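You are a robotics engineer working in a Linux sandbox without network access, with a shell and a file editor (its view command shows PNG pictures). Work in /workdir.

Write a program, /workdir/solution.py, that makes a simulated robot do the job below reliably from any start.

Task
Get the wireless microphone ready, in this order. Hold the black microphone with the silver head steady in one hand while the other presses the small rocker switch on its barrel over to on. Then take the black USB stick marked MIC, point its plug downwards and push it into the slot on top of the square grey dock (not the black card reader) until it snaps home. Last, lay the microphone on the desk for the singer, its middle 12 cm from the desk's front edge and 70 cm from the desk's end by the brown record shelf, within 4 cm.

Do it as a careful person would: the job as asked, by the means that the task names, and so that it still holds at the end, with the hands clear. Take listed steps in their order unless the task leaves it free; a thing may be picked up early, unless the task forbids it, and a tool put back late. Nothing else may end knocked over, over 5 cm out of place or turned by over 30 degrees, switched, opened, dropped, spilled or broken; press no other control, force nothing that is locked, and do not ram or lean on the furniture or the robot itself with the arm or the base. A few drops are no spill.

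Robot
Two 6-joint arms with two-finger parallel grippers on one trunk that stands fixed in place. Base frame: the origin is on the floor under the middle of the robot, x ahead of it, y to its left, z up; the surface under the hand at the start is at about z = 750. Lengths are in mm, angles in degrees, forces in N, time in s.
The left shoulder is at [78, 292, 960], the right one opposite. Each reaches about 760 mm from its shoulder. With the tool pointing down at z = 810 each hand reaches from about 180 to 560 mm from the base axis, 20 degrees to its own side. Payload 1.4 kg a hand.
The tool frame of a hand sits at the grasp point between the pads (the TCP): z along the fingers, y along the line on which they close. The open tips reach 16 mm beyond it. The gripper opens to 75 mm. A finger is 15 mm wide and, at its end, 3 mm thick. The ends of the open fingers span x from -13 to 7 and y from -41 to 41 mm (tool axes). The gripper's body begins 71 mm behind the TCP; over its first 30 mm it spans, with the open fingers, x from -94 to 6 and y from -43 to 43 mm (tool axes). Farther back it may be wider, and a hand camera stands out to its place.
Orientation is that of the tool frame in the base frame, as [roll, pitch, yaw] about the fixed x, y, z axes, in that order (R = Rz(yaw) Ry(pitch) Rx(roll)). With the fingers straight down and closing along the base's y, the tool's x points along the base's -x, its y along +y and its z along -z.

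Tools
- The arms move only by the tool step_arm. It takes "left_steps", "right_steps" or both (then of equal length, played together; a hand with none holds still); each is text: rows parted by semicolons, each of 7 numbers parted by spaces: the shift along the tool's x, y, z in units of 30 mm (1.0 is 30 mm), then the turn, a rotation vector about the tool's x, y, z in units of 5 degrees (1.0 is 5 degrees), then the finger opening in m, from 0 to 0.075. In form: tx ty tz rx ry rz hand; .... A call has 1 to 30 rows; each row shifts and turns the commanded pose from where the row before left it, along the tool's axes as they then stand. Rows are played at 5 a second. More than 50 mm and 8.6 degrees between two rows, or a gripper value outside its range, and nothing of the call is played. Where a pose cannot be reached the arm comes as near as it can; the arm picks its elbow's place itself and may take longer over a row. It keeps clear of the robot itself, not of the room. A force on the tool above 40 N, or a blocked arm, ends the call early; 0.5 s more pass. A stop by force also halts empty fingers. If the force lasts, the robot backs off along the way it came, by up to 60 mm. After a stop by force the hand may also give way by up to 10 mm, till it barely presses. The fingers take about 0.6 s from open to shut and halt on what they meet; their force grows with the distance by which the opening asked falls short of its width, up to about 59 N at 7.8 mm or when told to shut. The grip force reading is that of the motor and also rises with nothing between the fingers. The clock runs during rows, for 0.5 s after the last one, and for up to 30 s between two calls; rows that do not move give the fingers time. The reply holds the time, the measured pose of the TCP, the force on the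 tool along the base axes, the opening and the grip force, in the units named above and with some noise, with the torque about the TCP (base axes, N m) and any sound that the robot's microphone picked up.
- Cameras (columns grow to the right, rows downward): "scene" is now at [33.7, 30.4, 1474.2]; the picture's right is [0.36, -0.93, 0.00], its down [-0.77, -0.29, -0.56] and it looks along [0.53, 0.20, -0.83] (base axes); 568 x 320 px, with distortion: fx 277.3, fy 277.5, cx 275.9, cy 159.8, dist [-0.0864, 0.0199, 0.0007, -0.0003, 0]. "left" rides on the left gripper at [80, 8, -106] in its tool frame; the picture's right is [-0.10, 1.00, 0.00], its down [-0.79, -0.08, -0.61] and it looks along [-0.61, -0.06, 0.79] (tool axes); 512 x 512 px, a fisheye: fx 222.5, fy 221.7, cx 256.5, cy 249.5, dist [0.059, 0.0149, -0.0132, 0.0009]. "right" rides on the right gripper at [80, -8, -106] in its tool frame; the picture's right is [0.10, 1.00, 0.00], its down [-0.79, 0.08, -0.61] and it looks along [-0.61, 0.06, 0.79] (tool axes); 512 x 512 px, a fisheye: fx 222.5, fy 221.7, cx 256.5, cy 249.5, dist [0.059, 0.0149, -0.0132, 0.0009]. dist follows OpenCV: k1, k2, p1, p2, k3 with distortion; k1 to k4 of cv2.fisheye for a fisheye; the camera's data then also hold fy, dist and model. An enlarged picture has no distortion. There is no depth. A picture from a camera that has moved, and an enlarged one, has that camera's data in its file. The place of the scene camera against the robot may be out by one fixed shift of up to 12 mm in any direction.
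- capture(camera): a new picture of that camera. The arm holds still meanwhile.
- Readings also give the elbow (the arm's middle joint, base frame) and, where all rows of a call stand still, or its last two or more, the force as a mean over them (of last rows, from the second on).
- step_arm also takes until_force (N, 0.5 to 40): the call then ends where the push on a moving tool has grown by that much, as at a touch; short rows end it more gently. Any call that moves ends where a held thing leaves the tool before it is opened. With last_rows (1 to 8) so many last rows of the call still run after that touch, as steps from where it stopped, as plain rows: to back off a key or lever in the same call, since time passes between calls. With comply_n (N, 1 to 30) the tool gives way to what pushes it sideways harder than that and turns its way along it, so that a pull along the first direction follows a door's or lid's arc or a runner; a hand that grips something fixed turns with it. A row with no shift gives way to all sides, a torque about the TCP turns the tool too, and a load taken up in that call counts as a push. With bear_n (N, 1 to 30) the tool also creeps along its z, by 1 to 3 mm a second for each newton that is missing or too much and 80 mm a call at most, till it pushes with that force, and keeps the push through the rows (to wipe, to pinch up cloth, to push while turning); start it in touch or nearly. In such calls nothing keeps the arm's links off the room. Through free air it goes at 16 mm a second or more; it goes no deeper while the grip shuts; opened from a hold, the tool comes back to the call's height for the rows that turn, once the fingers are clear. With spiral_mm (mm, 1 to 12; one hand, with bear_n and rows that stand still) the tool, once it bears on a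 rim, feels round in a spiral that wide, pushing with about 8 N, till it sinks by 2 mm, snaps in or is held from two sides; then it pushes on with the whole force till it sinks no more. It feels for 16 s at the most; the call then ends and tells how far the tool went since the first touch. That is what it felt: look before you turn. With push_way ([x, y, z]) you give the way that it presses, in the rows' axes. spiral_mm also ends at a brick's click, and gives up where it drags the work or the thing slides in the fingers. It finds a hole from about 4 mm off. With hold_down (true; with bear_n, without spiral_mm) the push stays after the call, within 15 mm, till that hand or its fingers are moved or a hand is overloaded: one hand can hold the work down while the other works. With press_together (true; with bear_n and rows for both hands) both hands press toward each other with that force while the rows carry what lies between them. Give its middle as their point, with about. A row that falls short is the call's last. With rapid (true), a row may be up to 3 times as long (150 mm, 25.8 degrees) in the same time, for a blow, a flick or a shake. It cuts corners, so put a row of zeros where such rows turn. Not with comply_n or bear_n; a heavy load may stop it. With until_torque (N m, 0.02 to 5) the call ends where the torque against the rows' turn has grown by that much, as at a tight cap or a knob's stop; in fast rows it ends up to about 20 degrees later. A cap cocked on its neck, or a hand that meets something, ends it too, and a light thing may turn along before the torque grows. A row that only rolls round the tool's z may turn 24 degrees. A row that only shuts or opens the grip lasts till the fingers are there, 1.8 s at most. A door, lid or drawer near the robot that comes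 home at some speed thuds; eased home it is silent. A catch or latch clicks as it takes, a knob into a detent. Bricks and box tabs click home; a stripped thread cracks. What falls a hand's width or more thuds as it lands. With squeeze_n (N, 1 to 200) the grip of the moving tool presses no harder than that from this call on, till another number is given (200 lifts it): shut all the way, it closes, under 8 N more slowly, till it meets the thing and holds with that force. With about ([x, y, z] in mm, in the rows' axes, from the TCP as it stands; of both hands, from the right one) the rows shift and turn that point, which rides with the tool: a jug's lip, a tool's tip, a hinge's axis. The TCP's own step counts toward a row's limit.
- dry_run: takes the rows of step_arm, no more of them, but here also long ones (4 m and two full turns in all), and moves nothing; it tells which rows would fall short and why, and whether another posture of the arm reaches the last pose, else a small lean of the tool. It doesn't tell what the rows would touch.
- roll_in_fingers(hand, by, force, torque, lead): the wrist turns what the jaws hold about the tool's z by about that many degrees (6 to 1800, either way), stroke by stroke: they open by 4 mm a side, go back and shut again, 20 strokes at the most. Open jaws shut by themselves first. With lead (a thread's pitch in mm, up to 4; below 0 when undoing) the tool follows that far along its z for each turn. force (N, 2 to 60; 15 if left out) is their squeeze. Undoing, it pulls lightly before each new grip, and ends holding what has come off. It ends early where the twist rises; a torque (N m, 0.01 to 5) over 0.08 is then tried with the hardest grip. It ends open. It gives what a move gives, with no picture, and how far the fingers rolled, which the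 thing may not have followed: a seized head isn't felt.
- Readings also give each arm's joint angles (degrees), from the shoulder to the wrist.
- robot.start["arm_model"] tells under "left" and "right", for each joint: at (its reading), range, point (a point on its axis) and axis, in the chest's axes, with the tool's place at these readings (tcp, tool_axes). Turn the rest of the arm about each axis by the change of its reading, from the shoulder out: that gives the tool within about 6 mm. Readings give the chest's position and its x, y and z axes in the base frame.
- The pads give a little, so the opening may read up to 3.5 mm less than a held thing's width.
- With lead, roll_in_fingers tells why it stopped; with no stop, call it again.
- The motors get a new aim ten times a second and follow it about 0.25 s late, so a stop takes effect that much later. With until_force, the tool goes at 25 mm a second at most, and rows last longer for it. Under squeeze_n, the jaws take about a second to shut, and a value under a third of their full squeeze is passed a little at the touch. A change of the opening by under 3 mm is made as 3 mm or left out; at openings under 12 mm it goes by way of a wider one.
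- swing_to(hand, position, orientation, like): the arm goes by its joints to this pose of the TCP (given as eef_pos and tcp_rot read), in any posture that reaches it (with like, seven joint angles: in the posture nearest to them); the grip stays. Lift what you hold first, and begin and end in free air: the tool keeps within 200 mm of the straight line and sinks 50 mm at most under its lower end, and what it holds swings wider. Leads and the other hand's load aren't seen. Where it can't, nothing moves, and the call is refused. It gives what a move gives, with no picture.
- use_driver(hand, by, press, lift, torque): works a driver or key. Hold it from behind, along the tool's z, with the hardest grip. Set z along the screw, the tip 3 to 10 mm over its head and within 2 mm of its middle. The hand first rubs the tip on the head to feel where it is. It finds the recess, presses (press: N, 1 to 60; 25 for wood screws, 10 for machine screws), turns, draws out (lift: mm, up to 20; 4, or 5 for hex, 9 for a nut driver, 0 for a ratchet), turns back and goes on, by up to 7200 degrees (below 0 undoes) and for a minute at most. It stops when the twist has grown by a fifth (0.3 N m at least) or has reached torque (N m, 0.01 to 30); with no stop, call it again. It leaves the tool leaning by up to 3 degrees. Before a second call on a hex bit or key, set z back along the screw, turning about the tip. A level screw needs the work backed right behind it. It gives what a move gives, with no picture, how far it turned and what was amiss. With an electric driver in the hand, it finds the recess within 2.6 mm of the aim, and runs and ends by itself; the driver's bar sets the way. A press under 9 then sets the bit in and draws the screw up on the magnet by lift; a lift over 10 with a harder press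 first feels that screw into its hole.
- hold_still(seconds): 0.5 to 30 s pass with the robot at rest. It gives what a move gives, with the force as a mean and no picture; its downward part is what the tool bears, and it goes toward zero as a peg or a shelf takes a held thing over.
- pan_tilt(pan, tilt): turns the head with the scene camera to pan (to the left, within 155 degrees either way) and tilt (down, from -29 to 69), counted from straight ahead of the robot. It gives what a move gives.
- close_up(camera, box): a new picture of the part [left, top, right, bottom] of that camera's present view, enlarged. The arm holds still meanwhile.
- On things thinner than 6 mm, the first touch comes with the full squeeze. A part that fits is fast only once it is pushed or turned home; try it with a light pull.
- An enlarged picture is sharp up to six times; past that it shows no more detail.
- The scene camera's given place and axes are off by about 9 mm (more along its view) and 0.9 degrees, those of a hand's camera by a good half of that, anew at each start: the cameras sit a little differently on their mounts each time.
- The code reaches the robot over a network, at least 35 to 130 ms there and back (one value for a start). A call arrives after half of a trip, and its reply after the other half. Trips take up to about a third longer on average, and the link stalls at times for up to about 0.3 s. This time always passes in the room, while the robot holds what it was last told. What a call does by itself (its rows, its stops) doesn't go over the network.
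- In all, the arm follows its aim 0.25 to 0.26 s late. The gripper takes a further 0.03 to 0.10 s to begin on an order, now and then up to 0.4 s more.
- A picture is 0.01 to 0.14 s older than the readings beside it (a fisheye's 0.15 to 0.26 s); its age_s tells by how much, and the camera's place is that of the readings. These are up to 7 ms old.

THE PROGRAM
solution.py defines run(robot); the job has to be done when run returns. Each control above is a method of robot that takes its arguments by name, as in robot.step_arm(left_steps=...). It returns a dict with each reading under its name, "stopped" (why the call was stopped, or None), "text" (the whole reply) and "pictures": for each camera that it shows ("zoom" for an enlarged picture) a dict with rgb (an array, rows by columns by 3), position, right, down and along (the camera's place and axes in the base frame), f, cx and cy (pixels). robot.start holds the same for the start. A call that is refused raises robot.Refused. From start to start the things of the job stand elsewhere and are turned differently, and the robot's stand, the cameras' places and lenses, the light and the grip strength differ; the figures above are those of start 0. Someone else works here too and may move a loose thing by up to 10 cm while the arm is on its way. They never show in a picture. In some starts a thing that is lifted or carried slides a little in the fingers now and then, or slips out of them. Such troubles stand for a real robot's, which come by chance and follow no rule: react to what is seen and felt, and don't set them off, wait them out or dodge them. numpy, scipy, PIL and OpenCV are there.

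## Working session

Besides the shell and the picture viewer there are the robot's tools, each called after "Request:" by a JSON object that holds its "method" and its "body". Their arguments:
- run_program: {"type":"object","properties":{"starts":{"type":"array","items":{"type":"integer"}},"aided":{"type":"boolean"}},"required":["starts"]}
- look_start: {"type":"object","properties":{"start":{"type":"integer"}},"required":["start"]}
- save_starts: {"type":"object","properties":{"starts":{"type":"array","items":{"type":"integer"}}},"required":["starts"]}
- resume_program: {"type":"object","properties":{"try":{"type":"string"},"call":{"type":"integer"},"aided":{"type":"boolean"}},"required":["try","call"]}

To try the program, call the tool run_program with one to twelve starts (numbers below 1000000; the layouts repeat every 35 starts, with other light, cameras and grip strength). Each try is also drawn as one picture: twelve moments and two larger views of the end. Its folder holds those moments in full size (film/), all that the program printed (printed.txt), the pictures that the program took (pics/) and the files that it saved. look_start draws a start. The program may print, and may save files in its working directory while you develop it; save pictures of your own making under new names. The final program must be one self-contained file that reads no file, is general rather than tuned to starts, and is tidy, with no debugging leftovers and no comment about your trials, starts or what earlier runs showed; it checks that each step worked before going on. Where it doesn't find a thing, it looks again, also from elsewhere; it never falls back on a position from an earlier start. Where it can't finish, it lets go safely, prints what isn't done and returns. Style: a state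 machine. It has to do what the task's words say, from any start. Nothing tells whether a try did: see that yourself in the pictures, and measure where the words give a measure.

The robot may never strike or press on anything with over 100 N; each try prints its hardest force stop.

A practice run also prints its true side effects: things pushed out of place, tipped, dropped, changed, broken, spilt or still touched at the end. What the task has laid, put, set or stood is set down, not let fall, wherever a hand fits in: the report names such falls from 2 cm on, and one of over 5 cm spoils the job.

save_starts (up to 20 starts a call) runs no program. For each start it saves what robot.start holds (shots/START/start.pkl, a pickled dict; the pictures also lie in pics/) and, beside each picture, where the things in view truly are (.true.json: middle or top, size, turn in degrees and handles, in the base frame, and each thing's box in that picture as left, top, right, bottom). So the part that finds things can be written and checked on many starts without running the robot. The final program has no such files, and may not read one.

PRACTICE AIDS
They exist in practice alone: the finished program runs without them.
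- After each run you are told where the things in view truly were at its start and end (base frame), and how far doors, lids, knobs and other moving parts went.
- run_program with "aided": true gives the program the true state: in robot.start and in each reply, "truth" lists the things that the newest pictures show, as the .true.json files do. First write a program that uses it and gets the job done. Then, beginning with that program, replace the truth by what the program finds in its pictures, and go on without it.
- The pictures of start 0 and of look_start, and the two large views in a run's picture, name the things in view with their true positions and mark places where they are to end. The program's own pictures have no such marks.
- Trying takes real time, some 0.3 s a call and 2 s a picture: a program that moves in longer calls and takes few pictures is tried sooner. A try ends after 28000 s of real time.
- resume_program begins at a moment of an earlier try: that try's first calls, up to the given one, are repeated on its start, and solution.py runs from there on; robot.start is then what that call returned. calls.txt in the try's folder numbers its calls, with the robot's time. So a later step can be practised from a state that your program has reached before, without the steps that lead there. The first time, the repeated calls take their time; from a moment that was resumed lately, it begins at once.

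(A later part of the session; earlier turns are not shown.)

```bash
cd /workdir; mkdir -p dev; cat > dev/common.py <<'E'
import pickle, json, numpy as np, cv2
def load(s):
    return pickle.load(open(f'/workdir/shots/{s}/start.pkl','rb'))
def truth(s):
    T={}
    for c in ('scene','left','right'):
        for t in json.load(open(f'/workdir/shots/{s}/pics/000_{c}.true.json'))['things']:
            T.setdefault(t['name'],t)
    return T
E
python3 - <<'E'
import sys; sys.path.insert(0,'dev')
from common import *
names=set()
for s in range(35):
    d=load(s); T=truth(s); names|=set(T)
    print(s,'pan',d['head pan, tilt'],'L',d['left_eef_pos'],'R',d['right_eef_pos'])
    for n,t in T.items():
        if any(k in n for k in ('micro','usb','desk','stick','card','goal')):
            print('    ',n,{k:v for k,v in t.items() if k not in('name','box','moves','shut_open')})
print(names)
for k in range(0,35,9):
    ims=[load(s)['pictures']['scene']['rgb'] for s in range(k,min(k+9,35))]
    ims=[cv2.putText(np.ascontiguousarray(im),str(k+i),(5,20),0,0.7,(255,0,0),2) for i,im in enumerate(ims)]
    while len(ims)<9: ims.append(ims[0]*0)
    M=np.vstack([np.hstack(ims[i:i+3]) for i in (0,3,6)])
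    cv2.imwrite(f'dev/m{k}.png',M[:,:,::-1])
E
```

```text
0 pan [20.8, 55.7] L [276.9, 186.3, 1032.6] R [397.3, -300.9, 884.7]
     wireless microphone {'centre': [557.0, 137.0, 772.0], 'size': [51.0, 51.0, 196.0], 'yaw': -135.0, 'tilt': 86, 'foot_top_z': [736.0, 808.0]}
     microphone switch {'centre': [552.0, 159.0, 787.0], 'handles': [[554.0, 155.0, 792.0]], 'axis': [0.93, 0.34, -0.16], 'pivot': [552.0, 159.0, 786.0], 'now': -10.0}
     usb dock {'centre': [638.0, -63.0, 766.0], 'size': [70.0, 70.0, 28.0], 'yaw': 92.0, 'tilt': 4, 'foot_top_z': [750.0, 783.0]}
     desk front {'top': [173.0, -315.0, 750.0], 'size': [1960.0, 260.0], 'yaw': -135.0}
1 pan [-17.0, 54.8] L [305.0, 157.4, 1029.3] R [397.8, -299.3, 884.3]
     wireless microphone {'centre': [593.0, 101.0, 772.0], 'size': [51.0, 51.0, 196.0], 'yaw': -135.0, 'tilt': 86, 'foot_top_z': [736.0, 808.0]}
     microphone switch {'centre': [587.0, 124.0, 787.0], 'handles': [[589.0, 120.0, 792.0]], 'axis': [0.93, 0.34, -0.16], 'pivot': [587.0, 124.0, 786.0], 'now': -10.0}
     usb dock {'centre': [623.0, -89.0, 764.0], 'size': [70.0, 70.0, 28.0], 'yaw': 133.0, 'tilt': 0, 'foot_top_z': [750.0, 778.0]}
     desk front {'top': [209.0, -350.0, 750.0], 'size': [1960.0, 260.0], 'yaw': -135.0}
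2 pan [7.2, 62.0] L [306.7, 300.0, 1033.0] R [245.1, -126.6, 1035.1]
     wireless microphone {'centre': [522.0, 31.0, 772.0], 'size': [51.0, 51.0, 196.0], 'yaw': -135.0, 'tilt': 86, 'foot_top_z': [736.0, 808.0]}
     usb dock {'centre': [673.0, -338.0, 766.0], 'size': [70.0, 70.0, 28.0], 'yaw': 60.0, 'tilt': 3, 'foot_top_z': [750.0, 782.0]}
     microphone receiver {'centre': [410.0, -85.0, 754.0], 'size': [19.0, 9.0, 54.0], 'yaw': -135.0, 'tilt': 90, 'foot_top_z': [750.0, 759.0]}
     usb stick {'centre': [545.0, -310.0, 754.0], 'size': [19.0, 9.0, 54.0], 'yaw': -65.0, 'tilt': 90, 'foot_top_z': [750.0, 759.0]}
3 pan [1.8, 52.6] L [293.5, 162.5, 1031.8] R [252.9, -104.5, 1031.5]
     wireless microphone {'centre': [522.0, 101.0, 772.0], 'size': [51.0, 51.0, 196.0], 'yaw': -135.0, 'tilt': 86, 'foot_top_z': [736.0, 808.0]}
     usb dock {'centre': [522.0, -137.0, 764.0], 'size': [70.0, 70.0, 28.0], 'yaw': -49.0, 'tilt': 0, 'foot_top_z': [750.0, 778.0]}
     microphone receiver {'centre': [410.0, -14.0, 754.0], 'size': [19.0, 9.0, 54.0], 'yaw': -135.0, 'tilt': 90, 'foot_top_z': [750.0, 759.0]}
     usb stick {'centre': [545.0, -240.0, 754.0], 'size': [19.0, 9.0, 54.0], 'yaw': -65.0, 'tilt': 90, 'foot_top_z': [750.0, 759.0]}
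4 pan [4.9, 50.4] L [280.6, 181.8, 1032.4] R [394.3, -300.0, 884.3]
     wireless microphone {'centre': [557.0, 137.0, 772.0], 'size': [51.0, 51.0, 196.0], 'yaw': -135.0, 'tilt': 86, 'foot_top_z': [736.0, 808.0]}
     microphone switch {'centre': [552.0, 159.0, 787.0], 'handles': [[554.0, 155.0, 792.0]], 'axis': [0.93, 0.34, -0.16], 'pivot': [552.0, 159.0, 786.0], 'now': -10.0}
     usb dock {'centre': [635.0, -47.0, 767.0], 'size': [70.0, 70.0, 28.0], 'yaw': 106.0, 'tilt': 5, 'foot_top_z': [750.0, 784.0]}
     desk front {'top': [173.0, -315.0, 750.0], 'size': [1960.0, 260.0], 'yaw': -135.0}
5 pan [12.4, 65.4] L [249.2, 473.5, 1030.0] R [397.6, -301.1, 884.4]
     wireless microphone {'centre': [522.0, 101.0, 772.0], 'size': [51.0, 51.0, 196.0], 'yaw': -135.0, 'tilt': 86, 'foot_top_z': [736.0, 808.0]}
     microphone switch {'centre': [516.0, 124.0, 787.0], 'handles': [[519.0, 120.0, 792.0]], 'axis': [0.93, 0.34, -0.16], 'pivot': [516.0, 124.0, 786.0], 'now': -10.0}
     usb dock {'centre': [586.0, -74.0, 766.0], 'size': [70.0, 70.0, 28.0], 'yaw': 178.0, 'tilt': 4, 'foot_top_z': [750.0, 782.0]}
     usb stick {'centre': [545.0, -240.0, 754.0], 'size': [19.0, 9.0, 54.0], 'yaw': -65.0, 'tilt': 90, 'foot_top_z': [750.0, 759.0]}
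6 pan [19.1, 51.3] L [272.3, 194.5, 1032.4] R [393.5, -296.9, 884.4]
     wireless microphone {'centre': [487.0, 137.0, 772.0], 'size': [51.0, 51.0, 196.0], 'yaw': -135.0, 'tilt': 86, 'foot_top_z': [736.0, 808.0]}
     microphone switch {'centre': [481.0, 159.0, 787.0], 'handles': [[483.0, 155.0, 792.0]], 'axis': [0.93, 0.34, -0.16], 'pivot': [481.0, 159.0, 786.0], 'now': -10.0}
     usb dock {'centre': [523.0, -62.0, 764.0], 'size': [70.0, 70.0, 28.0], 'yaw': -132.0, 'tilt': 0, 'foot_top_z': [750.0, 778.0]}
     usb stick {'centre': [526.0, -316.0, 754.0], 'size': [19.0, 9.0, 54.0], 'yaw': -73.0, 'tilt': 90, 'foot_top_z': [750.0, 759.0]}
7 pan [16.5, 59.2] L [248.1, 111.1, 1032.3] R [253.6, -102.0, 1031.1]
     wireless microphone {'centre': [487.0, 66.0, 772.0], 'size': [51.0, 51.0, 196.0], 'yaw': -135.0, 'tilt': 86, 'foot_top_z': [736.0, 808.0]}
     usb dock {'centre': [545.0, -115.0, 764.0], 'size': [70.0, 70.0, 28.0], 'yaw': -157.0, 'tilt': 0, 'foot_top_z': [750.0, 778.0]}
     microphone receiver {'centre': [375.0, -49.0, 754.0], 'size': [19.0, 9.0, 54.0], 'yaw': -135.0, 'tilt': 90, 'foot_top_z': [750.0, 759.0]}
     usb stick {'centre': [510.0, -275.0, 754.0], 'size': [19.0, 9.0, 54.0], 'yaw': -65.0, 'tilt': 90, 'foot_top_z': [750.0, 759.0]}
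     card reader {'centre': [587.0, -21.0, 763.0], 'size': [66.0, 60.0, 26.0], 'yaw': -135.0, 'tilt': 0, 'foot_top_z': [750.0, 776.0]}
8 pan [-19.3, 49.6] L [242.8, 128.8, 1032.2] R [253.5, -102.7, 1031.4]
     wireless microphone {'centre': [557.0, 66.0, 772.0], 'size': [51.0, 51.0, 196.0], 'yaw': -135.0, 'tilt': 86, 'foot_top_z': [736.0, 808.0]}
     usb dock {'centre': [612.0, -121.0, 767.0], 'size': [70.0, 70.0, 28.0], 'yaw': 176.0, 'tilt': 6, 'foot_top_z': [750.0, 785.0]}
     desk front {'top': [173.0, -385.0, 750.0], 'size': [1960.0, 260.0], 'yaw': -135.0}
     microphone receiver {'centre': [445.0, -49.0, 754.0], 'size': [19.0, 9.0, 54.0], 'yaw': -135.0, 'tilt': 90, 'foot_top_z': [750.0, 759.0]}
9 pan [-6.1, 49.6] L [243.7, 121.6, 1032.7] R [288.0, -164.0, 1031.2]
     wireless microphone {'centre': [487.0, 66.0, 772.0], 'size': [51.0, 51.0, 196.0], 'yaw': -135.0, 'tilt': 86, 'foot_top_z': [736.0, 808.0]}
     usb dock {'centre': [551.0, -107.0, 767.0], 'size': [70.0, 70.0, 28.0], 'yaw': 165.0, 'tilt': 4, 'foot_top_z': [750.0, 783.0]}
     microphone receiver {'centre': [375.0, -49.0, 754.0], 'size': [19.0, 9.0, 54.0], 'yaw': -135.0, 'tilt': 90, 'foot_top_z': [750.0, 759.0]}
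     usb stick {'centre': [510.0, -275.0, 754.0], 'size': [19.0, 9.0, 54.0], 'yaw': -65.0, 'tilt': 90, 'foot_top_z': [750.0, 759.0]}
     card reader {'centre': [587.0, -21.0, 763.0], 'size': [66.0, 60.0, 26.0], 'yaw': -134.0, 'tilt': 0, 'foot_top_z': [750.0, 776.0]}
10 pan [25.3, 62.5] L [252.3, 472.1, 1030.2] R [401.1, -299.8, 890.0]
     wireless microphone {'centre': [522.0, 101.0, 772.0], 'size': [51.0, 51.0, 196.0], 'yaw': -135.0, 'tilt': 86, 'foot_top_z': [736.0, 808.0]}
     microphone switch {'centre': [516.0, 124.0, 787.0], 'handles': [[519.0, 120.0, 792.0]], 'axis': [0.93, 0.34, -0.16], 'pivot': [516.0, 124.0, 786.0], 'now': -10.0}
     usb dock {'centre': [549.0, -119.0, 764.0], 'size': [70.0, 70.0, 28.0], 'yaw': -49.0, 'tilt': 0, 'foot_top_z': [750.0, 778.0]}
     usb stick {'centre': [545.0, -240.0, 754.0], 'size': [19.0, 9.0, 54.0], 'yaw': -65.0, 'tilt': 90, 'foot_top_z': [750.0, 759.0]}
11 pan [13.7, 60.8] L [239.7, 490.3, 1025.3] R [398.0, -301.1, 884.7]
     wireless microphone {'centre': [487.0, 137.0, 772.0], 'size': [51.0, 51.0, 196.0], 'yaw': -135.0, 'tilt': 86, 'foot_top_z': [736.0, 808.0]}
     microphone switch {'centre': [481.0, 159.0, 787.0], 'handles': [[483.0, 155.0, 792.0]], 'axis': [0.93, 0.34, -0.16], 'pivot': [481.0, 159.0, 786.0], 'now': -10.0}
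     usb dock {'centre': [522.0, -14.0, 780.0], 'size': [70.0, 70.0, 28.0], 'yaw': -130.0, 'tilt': 21, 'foot_top_z': [750.0, 810.0]}
     usb stick {'centre': [526.0, -316.0, 754.0], 'size': [19.0, 9.0, 54.0], 'yaw': -73.0, 'tilt': 90, 'foot_top_z': [750.0, 759.0]}
12 pan [-9.8, 67.4] L [281.5, 177.4, 1032.5] R [394.2, -299.7, 884.2]
     wireless microphone {'centre': [487.0, 137.0, 772.0], 'size': [51.0, 51.0, 196.0], 'yaw': -135.0, 'tilt': 86, 'foot_top_z': [736.0, 808.0]}
     microphone switch {'centre': [481.0, 159.0, 787.0], 'handles': [[483.0, 155.0, 792.0]], 'axis': [0.93, 0.34, -0.16], 'pivot': [481.0, 159.0, 786.0], 'now': -10.0}
     usb dock {'centre': [545.0, -43.0, 764.0], 'size': [70.0, 70.0, 28.0], 'yaw': -39.0, 'tilt': 0, 'foot_top_z': [750.0, 778.0]}
     usb stick {'centre': [526.0, -316.0, 754.0], 'size': [19.0, 9.0, 54.0], 'yaw': -73.0, 'tilt': 90, 'foot_top_z': [750.0, 759.0]}
13 pan [-1.1, 47.5] L [250.9, 109.0, 1031.9] R [281.3, -178.0, 1032.6]
     wireless microphone {'centre': [522.0, 31.0, 772.0], 'size': [51.0, 51.0, 196.0], 'yaw': -135.0, 'tilt': 86, 'foot_top_z': [736.0, 808.0]}
     usb dock {'centre': [593.0, -174.0, 766.0], 'size': [70.0, 70.0, 28.0], 'yaw': 63.0, 'tilt': 4, 'foot_top_z': [750.0, 782.0]}
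     microphone receiver {'centre': [410.0, -85.0, 754.0], 'size': [19.0, 9.0, 54.0], 'yaw': -135.0, 'tilt': 90, 'foot_top_z': [750.0, 759.0]}
     usb stick {'centre': [545.0, -310.0, 754.0], 'size': [19.0, 9.0, 54.0], 'yaw': -65.0, 'tilt': 90, 'foot_top_z': [750.0, 759.0]}
14 pan [17.2, 63.1] L [396.5, 300.6, 885.7] R [397.1, -303.2, 884.3]
     wireless microphone {'centre': [487.0, 66.0, 772.0], 'size': [51.0, 51.0, 196.0], 'yaw': -135.0, 'tilt': 86, 'foot_top_z': [736.0, 808.0]}
     microphone switch {'centre': [481.0, 89.0, 787.0], 'handles': [[483.0, 85.0, 792.0]], 'axis': [0.93, 0.34, -0.16], 'pivot': [481.0, 88.0, 786.0], 'now': -10.0}
     usb dock {'centre': [554.0, -121.0, 764.0], 'size': [70.0, 70.0, 28.0], 'yaw': -4.0, 'tilt': 0, 'foot_top_z': [750.0, 778.0]}
     usb stick {'centre': [510.0, -275.0, 754.0], 'size': [19.0, 9.0, 54.0], 'yaw': -65.0, 'tilt': 90, 'foot_top_z': [750.0, 759.0]}
15 pan [14.8, 61.3] L [242.5, 122.3, 1032.6] R [252.7, -104.8, 1032.0]
     wireless microphone {'centre': [522.0, 101.0, 772.0], 'size': [51.0, 51.0, 196.0], 'yaw': -135.0, 'tilt': 86, 'foot_top_z': [736.0, 808.0]}
     usb dock {'centre': [604.0, -103.0, 766.0], 'size': [70.0, 70.0, 28.0], 'yaw': 90.0, 'tilt': 4, 'foot_top_z': [750.0, 782.0]}
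     microphone receiver {'centre': [410.0, -14.0, 754.0], 'size': [19.0, 9.0, 54.0], 'yaw': -135.0, 'tilt': 90, 'foot_top_z': [750.0, 759.0]}
     usb stick {'centre': [545.0, -240.0, 754.0], 'size': [19.0, 9.0, 54.0], 'yaw': -65.0, 'tilt': 90, 'foot_top_z': [750.0, 759.0]}
16 pan [-8.9, 66.4] L [234.4, 480.6, 1028.4] R [397.5, -300.7, 884.3]
     wireless microphone {'centre': [557.0, 137.0, 772.0], 'size': [51.0, 51.0, 196.0], 'yaw': -135.0, 'tilt': 86, 'foot_top_z': [736.0, 808.0]}
     microphone switch {'centre': [552.0, 159.0, 787.0], 'handles': [[554.0, 155.0, 792.0]], 'axis': [0.93, 0.34, -0.16], 'pivot': [552.0, 159.0, 786.0], 'now': -10.0}
     usb dock {'centre': [620.0, -54.0, 764.0], 'size': [70.0, 70.0, 28.0], 'yaw': -90.0, 'tilt': 0, 'foot_top_z': [750.0, 778.0]}
     usb stick {'centre': [597.0, -316.0, 754.0], 'size': [19.0, 9.0, 54.0], 'yaw': -73.0, 'tilt': 90, 'foot_top_z': [750.0, 759.0]}
17 pan [18.4, 61.2] L [283.3, 177.9, 1032.8] R [250.9, -109.5, 1031.8]
     wireless microphone {'centre': [522.0, 101.0, 772.0], 'size': [51.0, 51.0, 196.0], 'yaw': -135.0, 'tilt': 86, 'foot_top_z': [736.0, 808.0]}
     usb dock {'centre': [599.0, -108.0, 767.0], 'size': [70.0, 70.0, 28.0], 'yaw': 18.0, 'tilt': 3, 'foot_top_z': [750.0, 783.0]}
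     microphone receiver {'centre': [410.0, -14.0, 754.0], 'size': [19.0, 9.0, 54.0], 'yaw': -135.0, 'tilt': 90, 'foot_top_z': [750.0, 759.0]}
     usb stick {'centre': [545.0, -240.0, 754.0], 'size': [19.0, 9.0, 54.0], 'yaw': -65.0, 'tilt': 90, 'foot_top_z': [750.0, 759.0]}
18 pan [25.1, 61.1] L [275.9, 188.5, 1032.0] R [397.1, -299.7, 884.5]
     wireless microphone {'centre': [557.0, 137.0, 772.0], 'size': [51.0, 51.0, 196.0], 'yaw': -135.0, 'tilt': 86, 'foot_top_z': [736.0, 808.0]}
     microphone switch {'centre': [552.0, 159.0, 787.0], 'handles': [[554.0, 155.0, 792.0]], 'axis': [0.93, 0.34, -0.16], 'pivot': [552.0, 159.0, 786.0], 'now': -10.0}
     usb dock {'centre': [605.0, -49.0, 764.0], 'size': [70.0, 70.0, 28.0], 'yaw': -61.0, 'tilt': 0, 'foot_top_z': [750.0, 778.0]}
     desk front {'top': [173.0, -315.0, 750.0], 'size': [1960.0, 260.0], 'yaw': -135.0}
19 pan [15.7, 61.0] L [305.5, 249.6, 1032.5] R [396.2, -300.9, 884.9]
     wireless microphone {'centre': [522.0, 172.0, 772.0], 'size': [51.0, 51.0, 196.0], 'yaw': -135.0, 'tilt': 86, 'foot_top_z': [736.0, 808.0]}
     microphone switch {'centre': [516.0, 195.0, 787.0], 'handles': [[519.0, 191.0, 792.0]], 'axis': [0.93, 0.34, -0.16], 'pivot': [516.0, 194.0, 786.0], 'now': -10.0}
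     usb dock {'centre': [574.0, -12.0, 766.0], 'size': [70.0, 70.0, 28.0], 'yaw': 177.0, 'tilt': 2, 'foot_top_z': [750.0, 781.0]}
     usb stick {'centre': [561.0, -280.0, 754.0], 'size': [19.0, 9.0, 54.0], 'yaw': -73.0, 'tilt': 90, 'foot_top_z': [750.0, 759.0]}
20 pan [3.5, 59.6] L [308.8, 300.2, 1032.1] R [242.4, -124.1, 1032.9]
     wireless microphone {'centre': [522.0, 30.0, 772.0], 'size': [51.0, 51.0, 196.0], 'yaw': -135.0, 'tilt': 86, 'foot_top_z': [736.0, 808.0]}
     usb dock {'centre': [570.0, -195.0, 766.0], 'size': [70.0, 70.0, 28.0], 'yaw': 29.0, 'tilt': 3, 'foot_top_z': [750.0, 783.0]}
     microphone receiver {'centre': [410.0, -85.0, 754.0], 'size': [19.0, 9.0, 54.0], 'yaw': -135.0, 'tilt': 90, 'foot_top_z': [750.0, 759.0]}
     usb stick {'centre': [545.0, -310.0, 754.0], 'size': [19.0, 9.0, 54.0], 'yaw': -65.0, 'tilt': 90, 'foot_top_z': [750.0, 759.0]}
21 pan [-9.0, 54.5] L [317.8, 231.6, 1031.2] R [396.9, -299.8, 884.3]
     wireless microphone {'centre': [487.0, 137.0, 772.0], 'size': [51.0, 51.0, 196.0], 'yaw': -135.0, 'tilt': 86, 'foot_top_z': [736.0, 808.0]}
     microphone switch {'centre': [481.0, 159.0, 787.0], 'handles': [[483.0, 155.0, 792.0]], 'axis': [0.93, 0.34, -0.16], 'pivot': [481.0, 159.0, 786.0], 'now': -10.0}
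     usb dock {'centre': [531.0, -66.0, 764.0], 'size': [70.0, 70.0, 28.0], 'yaw': -152.0, 'tilt': 0, 'foot_top_z': [750.0, 778.0]}
     usb stick {'centre': [526.0, -316.0, 754.0], 'size': [19.0, 9.0, 54.0], 'yaw': -73.0, 'tilt': 90, 'foot_top_z': [750.0, 759.0]}
22 pan [-16.6, 65.8] L [320.5, 236.1, 1031.2] R [396.7, -302.0, 884.4]
     wireless microphone {'centre': [487.0, 137.0, 772.0], 'size': [51.0, 51.0, 196.0], 'yaw': -135.0, 'tilt': 86, 'foot_top_z': [736.0, 808.0]}
     microphone switch {'centre': [481.0, 159.0, 787.0], 'handles': [[483.0, 155.0, 792.0]], 'axis': [0.93, 0.34, -0.16], 'pivot': [481.0, 159.0, 786.0], 'now': -10.0}
     usb dock {'centre': [530.0, -35.0, 766.0], 'size': [70.0, 70.0, 28.0], 'yaw': 159.0, 'tilt': 4, 'foot_top_z': [750.0, 783.0]}
     usb stick {'centre': [526.0, -316.0, 754.0], 'size': [19.0, 9.0, 54.0], 'yaw': -73.0, 'tilt': 90, 'foot_top_z': [750.0, 759.0]}
23 pan [-4.7, 62.1] L [246.3, 116.1, 1033.1] R [396.8, -303.0, 884.5]
     wireless microphone {'centre': [557.0, 66.0, 772.0], 'size': [51.0, 51.0, 196.0], 'yaw': -135.0, 'tilt': 86, 'foot_top_z': [736.0, 808.0]}
     microphone switch {'centre': [552.0, 89.0, 787.0], 'handles': [[554.0, 85.0, 792.0]], 'axis': [0.93, 0.34, -0.16], 'pivot': [552.0, 88.0, 786.0], 'now': -10.0}
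     usb dock {'centre': [609.0, -98.0, 767.0], 'size': [70.0, 70.0, 28.0], 'yaw': 170.0, 'tilt': 3, 'foot_top_z': [750.0, 784.0]}
     desk front {'top': [173.0, -385.0, 750.0], 'size': [1960.0, 260.0], 'yaw': -135.0}
     usb stick {'centre': [580.0, -275.0, 754.0], 'size': [19.0, 9.0, 54.0], 'yaw': -65.0, 'tilt': 90, 'foot_top_z': [750.0, 759.0]}
24 pan [18.5, 56.8] L [287.6, 166.7, 1032.1] R [251.5, -106.5, 1031.9]
     wireless microphone {'centre': [522.0, 101.0, 772.0], 'size': [51.0, 51.0, 196.0], 'yaw': -135.0, 'tilt': 86, 'foot_top_z': [736.0, 808.0]}
     usb dock {'centre': [578.0, -81.0, 764.0], 'size': [70.0, 70.0, 28.0], 'yaw': -47.0, 'tilt': 0, 'foot_top_z': [750.0, 778.0]}
     microphone receiver {'centre': [410.0, -14.0, 754.0], 'size': [19.0, 9.0, 54.0], 'yaw': -135.0, 'tilt': 90, 'foot_top_z': [750.0, 759.0]}
     usb stick {'centre': [545.0, -240.0, 754.0], 'size': [19.0, 9.0, 54.0], 'yaw': -65.0, 'tilt': 90, 'foot_top_z': [750.0, 759.0]}
25 pan [20.8, 57.6] L [400.8, 297.1, 892.2] R [398.6, -302.8, 884.6]
     wireless microphone {'centre': [522.0, 101.0, 772.0], 'size': [51.0, 51.0, 196.0], 'yaw': -135.0, 'tilt': 86, 'foot_top_z': [736.0, 808.0]}
     microphone switch {'centre': [516.0, 124.0, 787.0], 'handles': [[519.0, 120.0, 792.0]], 'axis': [0.93, 0.34, -0.16], 'pivot': [516.0, 124.0, 786.0], 'now': -10.0}
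     usb dock {'centre': [559.0, -120.0, 764.0], 'size': [70.0, 70.0, 28.0], 'yaw': -33.0, 'tilt': 0, 'foot_top_z': [750.0, 778.0]}
     usb stick {'centre': [545.0, -240.0, 754.0], 'size': [19.0, 9.0, 54.0], 'yaw': -65.0, 'tilt': 90, 'foot_top_z': [750.0, 759.0]}
26 pan [12.3, 48.8] L [271.4, 196.8, 1032.2] R [394.6, -300.2, 884.4]
     wireless microphone {'centre': [487.0, 137.0, 772.0], 'size': [51.0, 51.0, 196.0], 'yaw': -135.0, 'tilt': 86, 'foot_top_z': [736.0, 808.0]}
     microphone switch {'centre': [481.0, 159.0, 787.0], 'handles': [[483.0, 155.0, 792.0]], 'axis': [0.93, 0.34, -0.16], 'pivot': [481.0, 159.0, 786.0], 'now': -10.0}
     usb dock {'centre': [545.0, -50.0, 764.0], 'size': [70.0, 70.0, 28.0], 'yaw': -102.0, 'tilt': 0, 'foot_top_z': [750.0, 778.0]}
     usb stick {'centre': [526.0, -316.0, 754.0], 'size': [19.0, 9.0, 54.0], 'yaw': -73.0, 'tilt': 90, 'foot_top_z': [750.0, 759.0]}
27 pan [-1.8, 63.5] L [280.3, 184.2, 1032.7] R [399.7, -299.7, 884.5]
     wireless microphone {'centre': [487.0, 137.0, 772.0], 'size': [51.0, 51.0, 196.0], 'yaw': -135.0, 'tilt': 86, 'foot_top_z': [736.0, 808.0]}
     microphone switch {'centre': [481.0, 159.0, 787.0], 'handles': [[483.0, 155.0, 792.0]], 'axis': [0.93, 0.34, -0.16], 'pivot': [481.0, 159.0, 786.0], 'now': -10.0}
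     usb dock {'centre': [523.0, -71.0, 764.0], 'size': [70.0, 70.0, 28.0], 'yaw': -141.0, 'tilt': 0, 'foot_top_z': [750.0, 778.0]}
     usb stick {'centre': [526.0, -316.0, 754.0], 'size': [19.0, 9.0, 54.0], 'yaw': -73.0, 'tilt': 90, 'foot_top_z': [750.0, 759.0]}
28 pan [-18.6, 51.4] L [277.5, 186.4, 1032.4] R [394.6, -300.3, 884.6]
     wireless microphone {'centre': [557.0, 137.0, 772.0], 'size': [51.0, 51.0, 196.0], 'yaw': -135.0, 'tilt': 86, 'foot_top_z': [736.0, 808.0]}
     microphone switch {'centre': [552.0, 159.0, 787.0], 'handles': [[554.0, 155.0, 792.0]], 'axis': [0.93, 0.34, -0.16], 'pivot': [552.0, 159.0, 786.0], 'now': -10.0}
     usb dock {'centre': [598.0, -44.0, 764.0], 'size': [70.0, 70.0, 28.0], 'yaw': -52.0, 'tilt': 0, 'foot_top_z': [750.0, 778.0]}
     desk front {'top': [173.0, -315.0, 750.0], 'size': [1960.0, 260.0], 'yaw': -135.0}
29 pan [11.3, 58.4] L [279.5, 181.5, 1032.4] R [397.1, -300.5, 884.7]
     wireless microphone {'centre': [557.0, 137.0, 772.0], 'size': [51.0, 51.0, 196.0], 'yaw': -135.0, 'tilt': 86, 'foot_top_z': [736.0, 808.0]}
     microphone switch {'centre': [552.0, 159.0, 787.0], 'handles': [[554.0, 155.0, 792.0]], 'axis': [0.93, 0.34, -0.16], 'pivot': [552.0, 159.0, 786.0], 'now': -10.0}
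     usb dock {'centre': [608.0, -56.0, 766.0], 'size': [70.0, 70.0, 28.0], 'yaw': -43.0, 'tilt': 3, 'foot_top_z': [750.0, 782.0]}
     desk front {'top': [173.0, -315.0, 750.0], 'size': [1960.0, 260.0], 'yaw': -135.0}
30 pan [1.5, 45.3] L [243.9, 125.2, 1032.4] R [243.8, -120.5, 1032.4]
     wireless microphone {'centre': [557.0, 66.0, 772.0], 'size': [51.0, 51.0, 196.0], 'yaw': -135.0, 'tilt': 86, 'foot_top_z': [736.0, 808.0]}
     usb dock {'centre': [574.0, -134.0, 765.0], 'size': [70.0, 70.0, 28.0], 'yaw': -52.0, 'tilt': 1, 'foot_top_z': [750.0, 780.0]}
     desk front {'top': [173.0, -385.0, 750.0], 'size': [1960.0, 260.0], 'yaw': -135.0}
     microphone receiver {'centre': [445.0, -49.0, 754.0], 'size': [19.0, 9.0, 54.0], 'yaw': -135.0, 'tilt': 90, 'foot_top_z': [750.0, 759.0]}
31 pan [-6.1, 53.0] L [284.0, 173.6, 1032.9] R [398.2, -300.2, 884.5]
     wireless microphone {'centre': [522.0, 172.0, 772.0], 'size': [51.0, 51.0, 196.0], 'yaw': -135.0, 'tilt': 86, 'foot_top_z': [736.0, 808.0]}
     microphone switch {'centre': [516.0, 195.0, 787.0], 'handles': [[519.0, 191.0, 792.0]], 'axis': [0.93, 0.34, -0.16], 'pivot': [516.0, 194.0, 786.0], 'now': -10.0}
     usb dock {'centre': [519.0, -89.0, 764.0], 'size': [70.0, 70.0, 28.0], 'yaw': -46.0, 'tilt': 0, 'foot_top_z': [750.0, 778.0]}
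     usb stick {'centre': [561.0, -280.0, 754.0], 'size': [19.0, 9.0, 54.0], 'yaw': -73.0, 'tilt': 90, 'foot_top_z': [750.0, 759.0]}
32 pan [-10.0, 49.9] L [288.4, 168.8, 1032.0] R [397.6, -299.2, 884.3]
     wireless microphone {'centre': [522.0, 101.0, 772.0], 'size': [51.0, 51.0, 196.0], 'yaw': -135.0, 'tilt': 86, 'foot_top_z': [736.0, 808.0]}
     microphone switch {'centre': [516.0, 124.0, 787.0], 'handles': [[519.0, 120.0, 792.0]], 'axis': [0.93, 0.34, -0.16], 'pivot': [516.0, 124.0, 786.0], 'now': -10.0}
     usb dock {'centre': [598.0, -115.0, 767.0], 'size': [70.0, 70.0, 28.0], 'yaw': 15.0, 'tilt': 5, 'foot_top_z': [750.0, 784.0]}
     usb stick {'centre': [545.0, -240.0, 754.0], 'size': [19.0, 9.0, 54.0], 'yaw': -65.0, 'tilt': 90, 'foot_top_z': [750.0, 759.0]}
33 pan [-6.7, 46.6] L [250.1, 473.7, 1030.4] R [249.9, -107.5, 1031.9]
     wireless microphone {'centre': [522.0, 101.0, 772.0], 'size': [51.0, 51.0, 196.0], 'yaw': -135.0, 'tilt': 86, 'foot_top_z': [736.0, 808.0]}
     usb dock {'centre': [612.0, -122.0, 766.0], 'size': [70.0, 70.0, 28.0], 'yaw': 14.0, 'tilt': 3, 'foot_top_z': [750.0, 782.0]}
     microphone receiver {'centre': [410.0, -14.0, 754.0], 'size': [19.0, 9.0, 54.0], 'yaw': -135.0, 'tilt': 90, 'foot_top_z': [750.0, 759.0]}
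     usb stick {'centre': [545.0, -240.0, 754.0], 'size': [19.0, 9.0, 54.0], 'yaw': -65.0, 'tilt': 90, 'foot_top_z': [750.0, 759.0]}
34 pan [10.1, 61.2] L [248.2, 472.3, 1031.9] R [252.5, -106.5, 1031.6]
     wireless microphone {'centre': [522.0, 101.0, 772.0], 'size': [51.0, 51.0, 196.0], 'yaw': -135.0, 'tilt': 86, 'foot_top_z': [736.0, 808.0]}
     usb dock {'centre': [587.0, -83.0, 764.0], 'size': [70.0, 70.0, 28.0], 'yaw': 74.0, 'tilt': 0, 'foot_top_z': [750.0, 778.0]}
     microphone receiver {'centre': [410.0, -14.0, 754.0], 'size': [19.0, 9.0, 54.0], 'yaw': -135.0, 'tilt': 90, 'foot_top_z': [750.0, 759.0]}
     usb stick {'centre': [545.0, -240.0, 754.0], 'size': [19.0, 9.0, 54.0], 'yaw': -65.0, 'tilt': 90, 'foot_top_z': [750.0, 759.0]}
{'reader cord', 'pitch wheel', 'microphone receiver', 'card reader', 'desk front', 'volume slider', 'first octave c key', 'first octave e key', 'octave up button', 'first octave d key', 'mini keyboard first c key', 'usb stick', 'midi keyboard power switch', 'usb dock', 'modulation wheel', 'wireless microphone', 'microphone switch', 'octave down button', 'first octave f key', 'first octave d sharp key', 'first octave c sharp key'}
```

View /workdir/dev/m0.png

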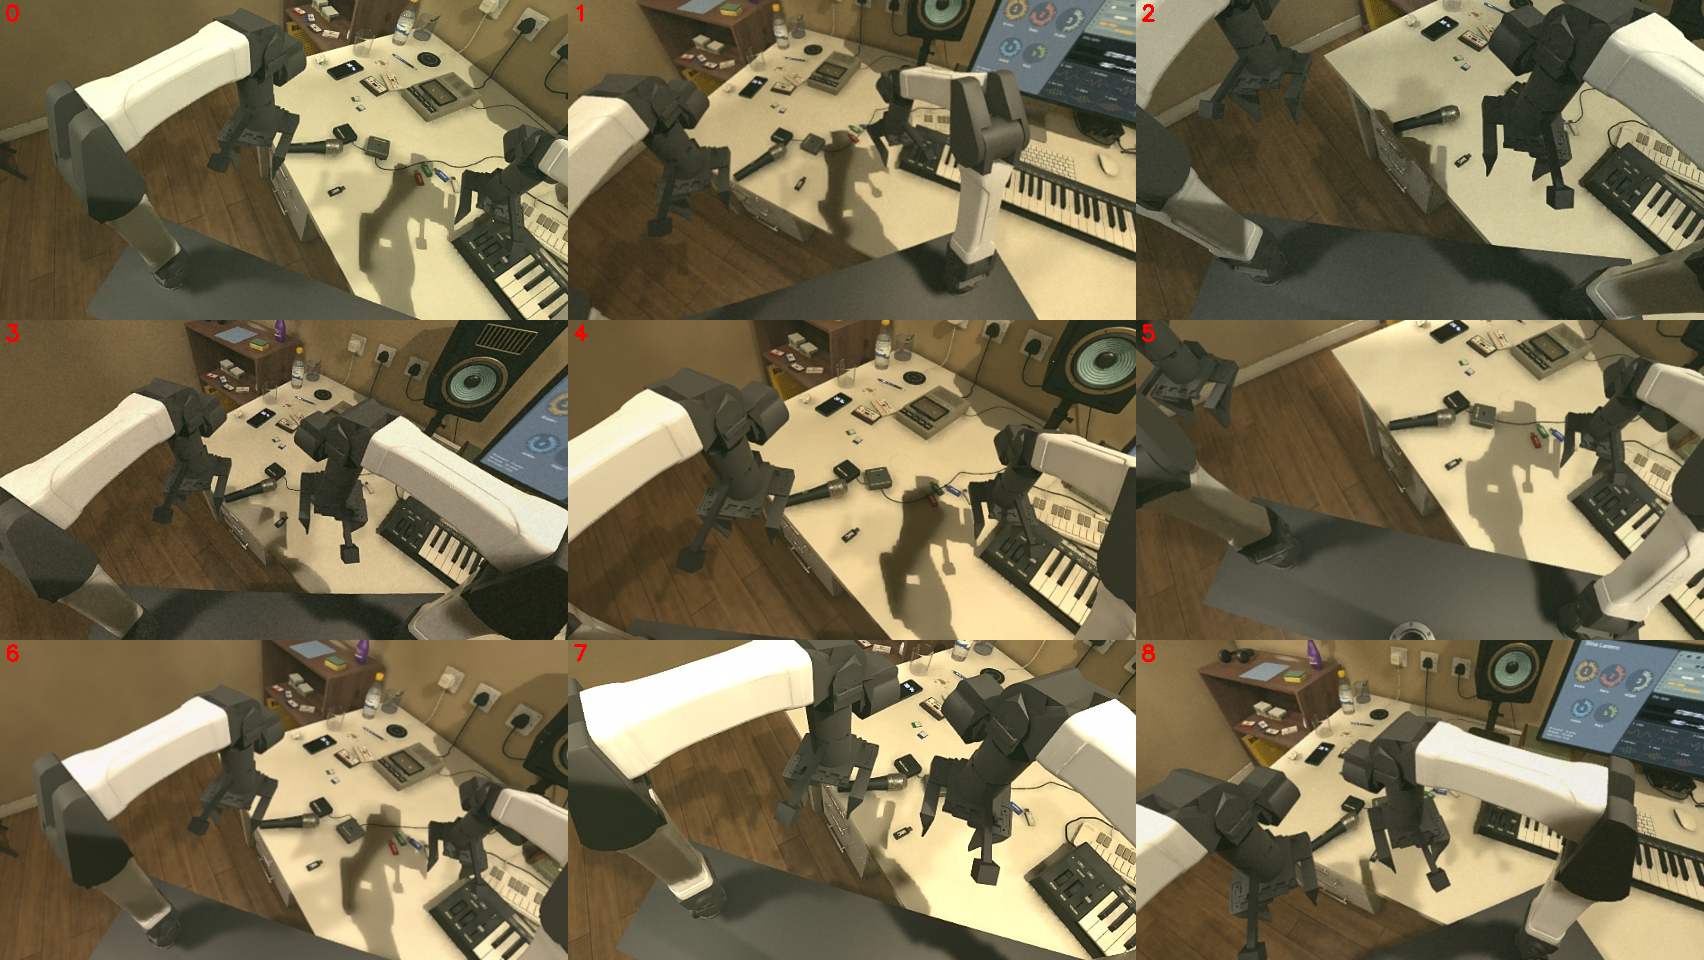

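View /workdir/dev/m9.png

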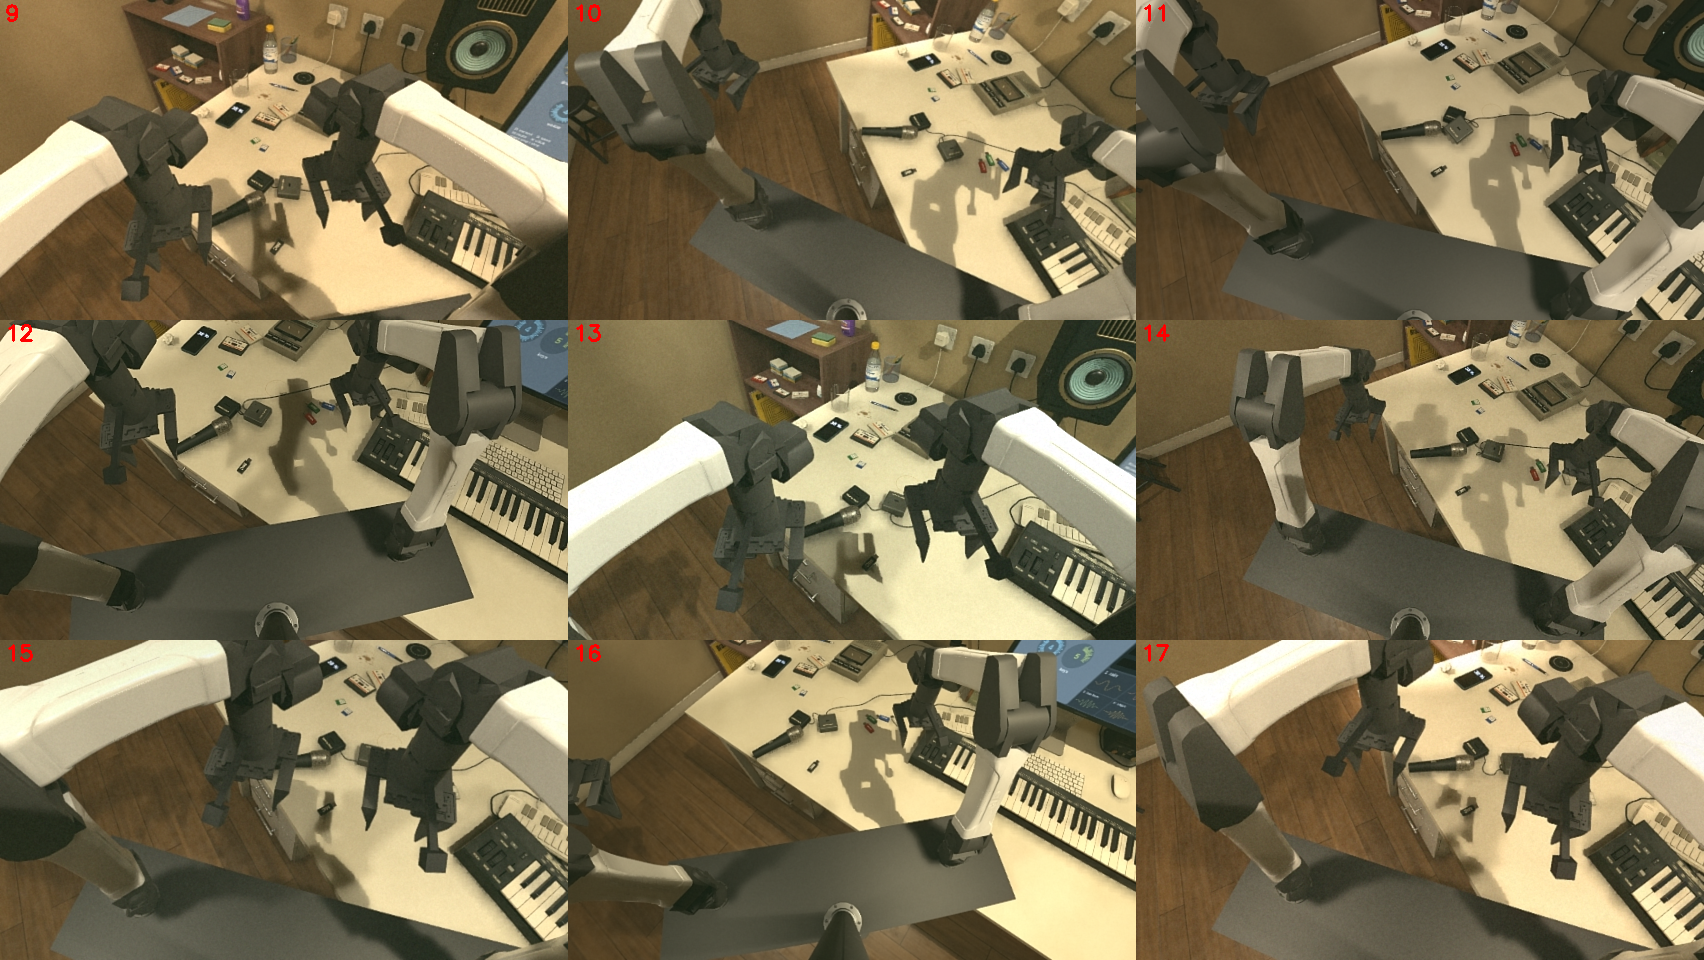

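```bash
cd /workdir; cat > dev/kin.py <<'E'
import numpy as np
from scipy.spatial.transform import Rotation as Rot
def rv(v): return Rot.from_rotvec(v).as_matrix()
class Kin:
    def __init__(s, start, side):
        m=start['arm_model'][side]; k=[0,1,3,4,5,6]
        ch=np.array(start['chest position'])
        s.q0=np.radians(np.array(m['at'])[k]); s.rng=np.radians(np.array(m['range'])[k])
        s.pt=np.array(m['point'])[k]+ch; s.ax=np.array(m['axis'])[k]; s.ax/=np.linalg.norm(s.ax,axis=1)[:,None]
        s.tcp=np.array(m['tcp'])+ch; s.R=Rot.from_matrix(np.array(m['tool_axes']).T).as_matrix()
    def fk(s,q,full=False):
        R=np.eye(3); t=np.zeros(3); P=[];A=[]
        for i in range(6):
            P.append(R@s.pt[i]+t); A.append(R@s.ax[i])
            Ri=rv(s.ax[i]*(q[i]-s.q0[i])); t=t+R@(s.pt[i]-Ri@s.pt[i]); R=R@Ri
        if full: return R@s.tcp+t,R@s.R,np.array(P),np.array(A)
        return R@s.tcp+t,R@s.R
E
python3 - <<'E'
import sys; sys.path.insert(0,'dev')
from common import *; from kin import *
np.set_printoptions(precision=1,suppress=True)
for s in (0,2,5):
  d=load(s)
  for side in ('left','right'):
    k=Kin(d,side)
    p,R,P,A=k.fk(np.radians([0,0,90,0,90,0]),True)
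    print(side,p,R.round(3).tolist()); print(P, A.round(3).tolist())
E
cat > solution.py <<'E'
import numpy as np, time, pickle
def show(r):
    print(r['text']); print('keys',list(r.keys()),'pics',list(r.get('pictures',{}).keys()))
def run(robot):
    print([a for a in dir(robot) if not a.startswith('_')])
    print(robot.start.get('truth') and [t['name'] for t in robot.start['truth']])
    r=robot.swing_to(hand='left',position=[250,470,1030],orientation=[180,0,180]); show(r)
    r=robot.swing_to(hand='right',position=[300,-420,1030],orientation=[180,0,180]); show(r)
    r=robot.pan_tilt(pan=5,tilt=54); show(r)
    r=robot.capture(camera='scene'); show(r)
    p=r['pictures']['scene']
    T={t['name']:t for t in r['truth']}
    print(list(T))
    def px(X):
        d=np.array(X)-p['position']; z=d@p['along']
        return p['cx']+p['f']*(d@p['right'])/z, p['cy']+p['f']*(d@p['down'])/z
    for n in ('wireless microphone','usb dock','microphone receiver'):
        c=T[n]['centre'] if n in T else [445,21,754]
        u,v=px(c)
        r=robot.close_up(camera='scene',box=[int(u-40),int(v-30),int(u+40),int(v+30)]); show(r)
        print({k:(v if k!='rgb' else v.shape) for k,v in r['pictures']['zoom'].items()})
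    z='0 0 0 0 0 0 0.075'
    for i in range(3):
        r=robot.step_arm(left_steps=z); show(r)
    r=robot.step_arm(left_steps='-1 0 0 0 0 0 0.075;-1 0 0 0 0 0 0.075'); show(r)
    r=robot.step_arm(left_steps='1 0 0 0 0 0 0.075;1 0 0 0 0 0 0.075'); show(r)
    r=robot.dry_run(left_steps='-20 0 0 0 0 0 0.075'); show(r)
E
```

```text
left [ 565.3  300.2 1239.9] [[0.0, 0.0, 1.0], [0.0, 1.0, -0.0], [-1.0, 0.0, 0.0]]
[[  59.9  300.2  919.1]
 [  79.9  300.2  960. ]
 [  79.9  300.2 1224. ]
 [ 324.9  300.2 1284. ]
 [ 399.   300.2 1323.4]
 [ 434.2  300.2 1283.9]] [[0.0, 0.0, -1.0], [-0.0, 1.0, 0.0], [-0.0, 1.0, -0.0], [-0.0, 1.0, 0.0], [0.0, 0.0, 1.0], [-1.0, 0.0, -0.0]]
right [ 565.2 -299.8 1240. ] [[-0.0, -0.0, 1.0], [0.0, 1.0, 0.0], [-1.0, 0.0, -0.0]]
[[  59.9 -299.8  919.1]
 [  79.9 -299.8  960. ]
 [  79.9 -299.8 1224. ]
 [ 324.9 -299.8 1284. ]
 [ 398.9 -299.8 1323.4]
 [ 434.2 -299.8 1284. ]] [[0.0, 0.0, 1.0], [0.0, 1.0, 0.0], [0.0, 1.0, 0.0], [0.0, 1.0, 0.0], [-0.0, 0.0, -1.0], [1.0, 0.0, -0.0]]
left [ 565.2  300.1 1239.9] [[0.0, -0.0, 1.0], [-0.0, 1.0, 0.0], [-1.0, -0.0, 0.0]]
[[  59.9  300.1  919. ]
 [  79.9  300.1  959.9]
 [  79.8  300.1 1223.9]
 [ 324.9  300.1 1283.9]
 [ 399.   300.1 1323.4]
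 [ 434.2  300.1 1283.9]] [[0.0, 0.0, -1.0], [-0.0, 1.0, 0.0], [-0.0, 1.0, 0.0], [-0.0, 1.0, -0.0], [-0.0, -0.0, 1.0], [-1.0, -0.0, -0.0]]
right [ 565.1 -299.9 1239.8] [[-0.0, -0.0, 1.0], [0.0, 1.0, 0.0], [-1.0, 0.0, -0.0]]
[[  59.9 -299.9  919. ]
 [  79.9 -299.9  959.9]
 [  79.9 -299.8 1223.9]
 [ 324.9 -299.9 1283.8]
 [ 398.9 -299.9 1323.3]
 [ 434.2 -299.9 1283.9]] [[0.0, 0.0, 1.0], [-0.0, 1.0, 0.0], [-0.0, 1.0, 0.0], [-0.0, 1.0, 0.0], [-0.0, 0.0, -1.0], [1.0, 0.0, -0.0]]
left [ 565.2  300.1 1239.8] [[-0.0, 0.0, 1.0], [-0.0, 1.0, -0.0], [-1.0, -0.0, -0.0]]
[[  60.   300.1  918.9]
 [  80.   300.1  959.8]
 [  80.   300.1 1223.8]
 [ 325.   300.1 1283.8]
 [ 399.   300.1 1323.4]
 [ 434.3  300.1 1283.8]] [[0.0, 0.0, -1.0], [0.0, 1.0, 0.0], [0.0, 1.0, 0.0], [0.0, 1.0, 0.0], [-0.0, 0.0, 1.0], [-1.0, 0.0, 0.0]]
right [ 565.3 -299.9 1239.7] [[-0.0, -0.0, 1.0], [-0.0, 1.0, 0.0], [-1.0, -0.0, -0.0]]
[[  60.  -299.9  918.9]
 [  80.  -299.9  959.8]
 [  80.  -299.9 1223.8]
 [ 325.  -299.8 1283.7]
 [ 399.  -299.8 1323.3]
 [ 434.3 -299.9 1283.7]] [[0.0, 0.0, 1.0], [-0.0, 1.0, 0.0], [-0.0, 1.0, -0.0], [-0.0, 1.0, -0.0], [-0.0, -0.0, -1.0], [1.0, 0.0, -0.0]]
```

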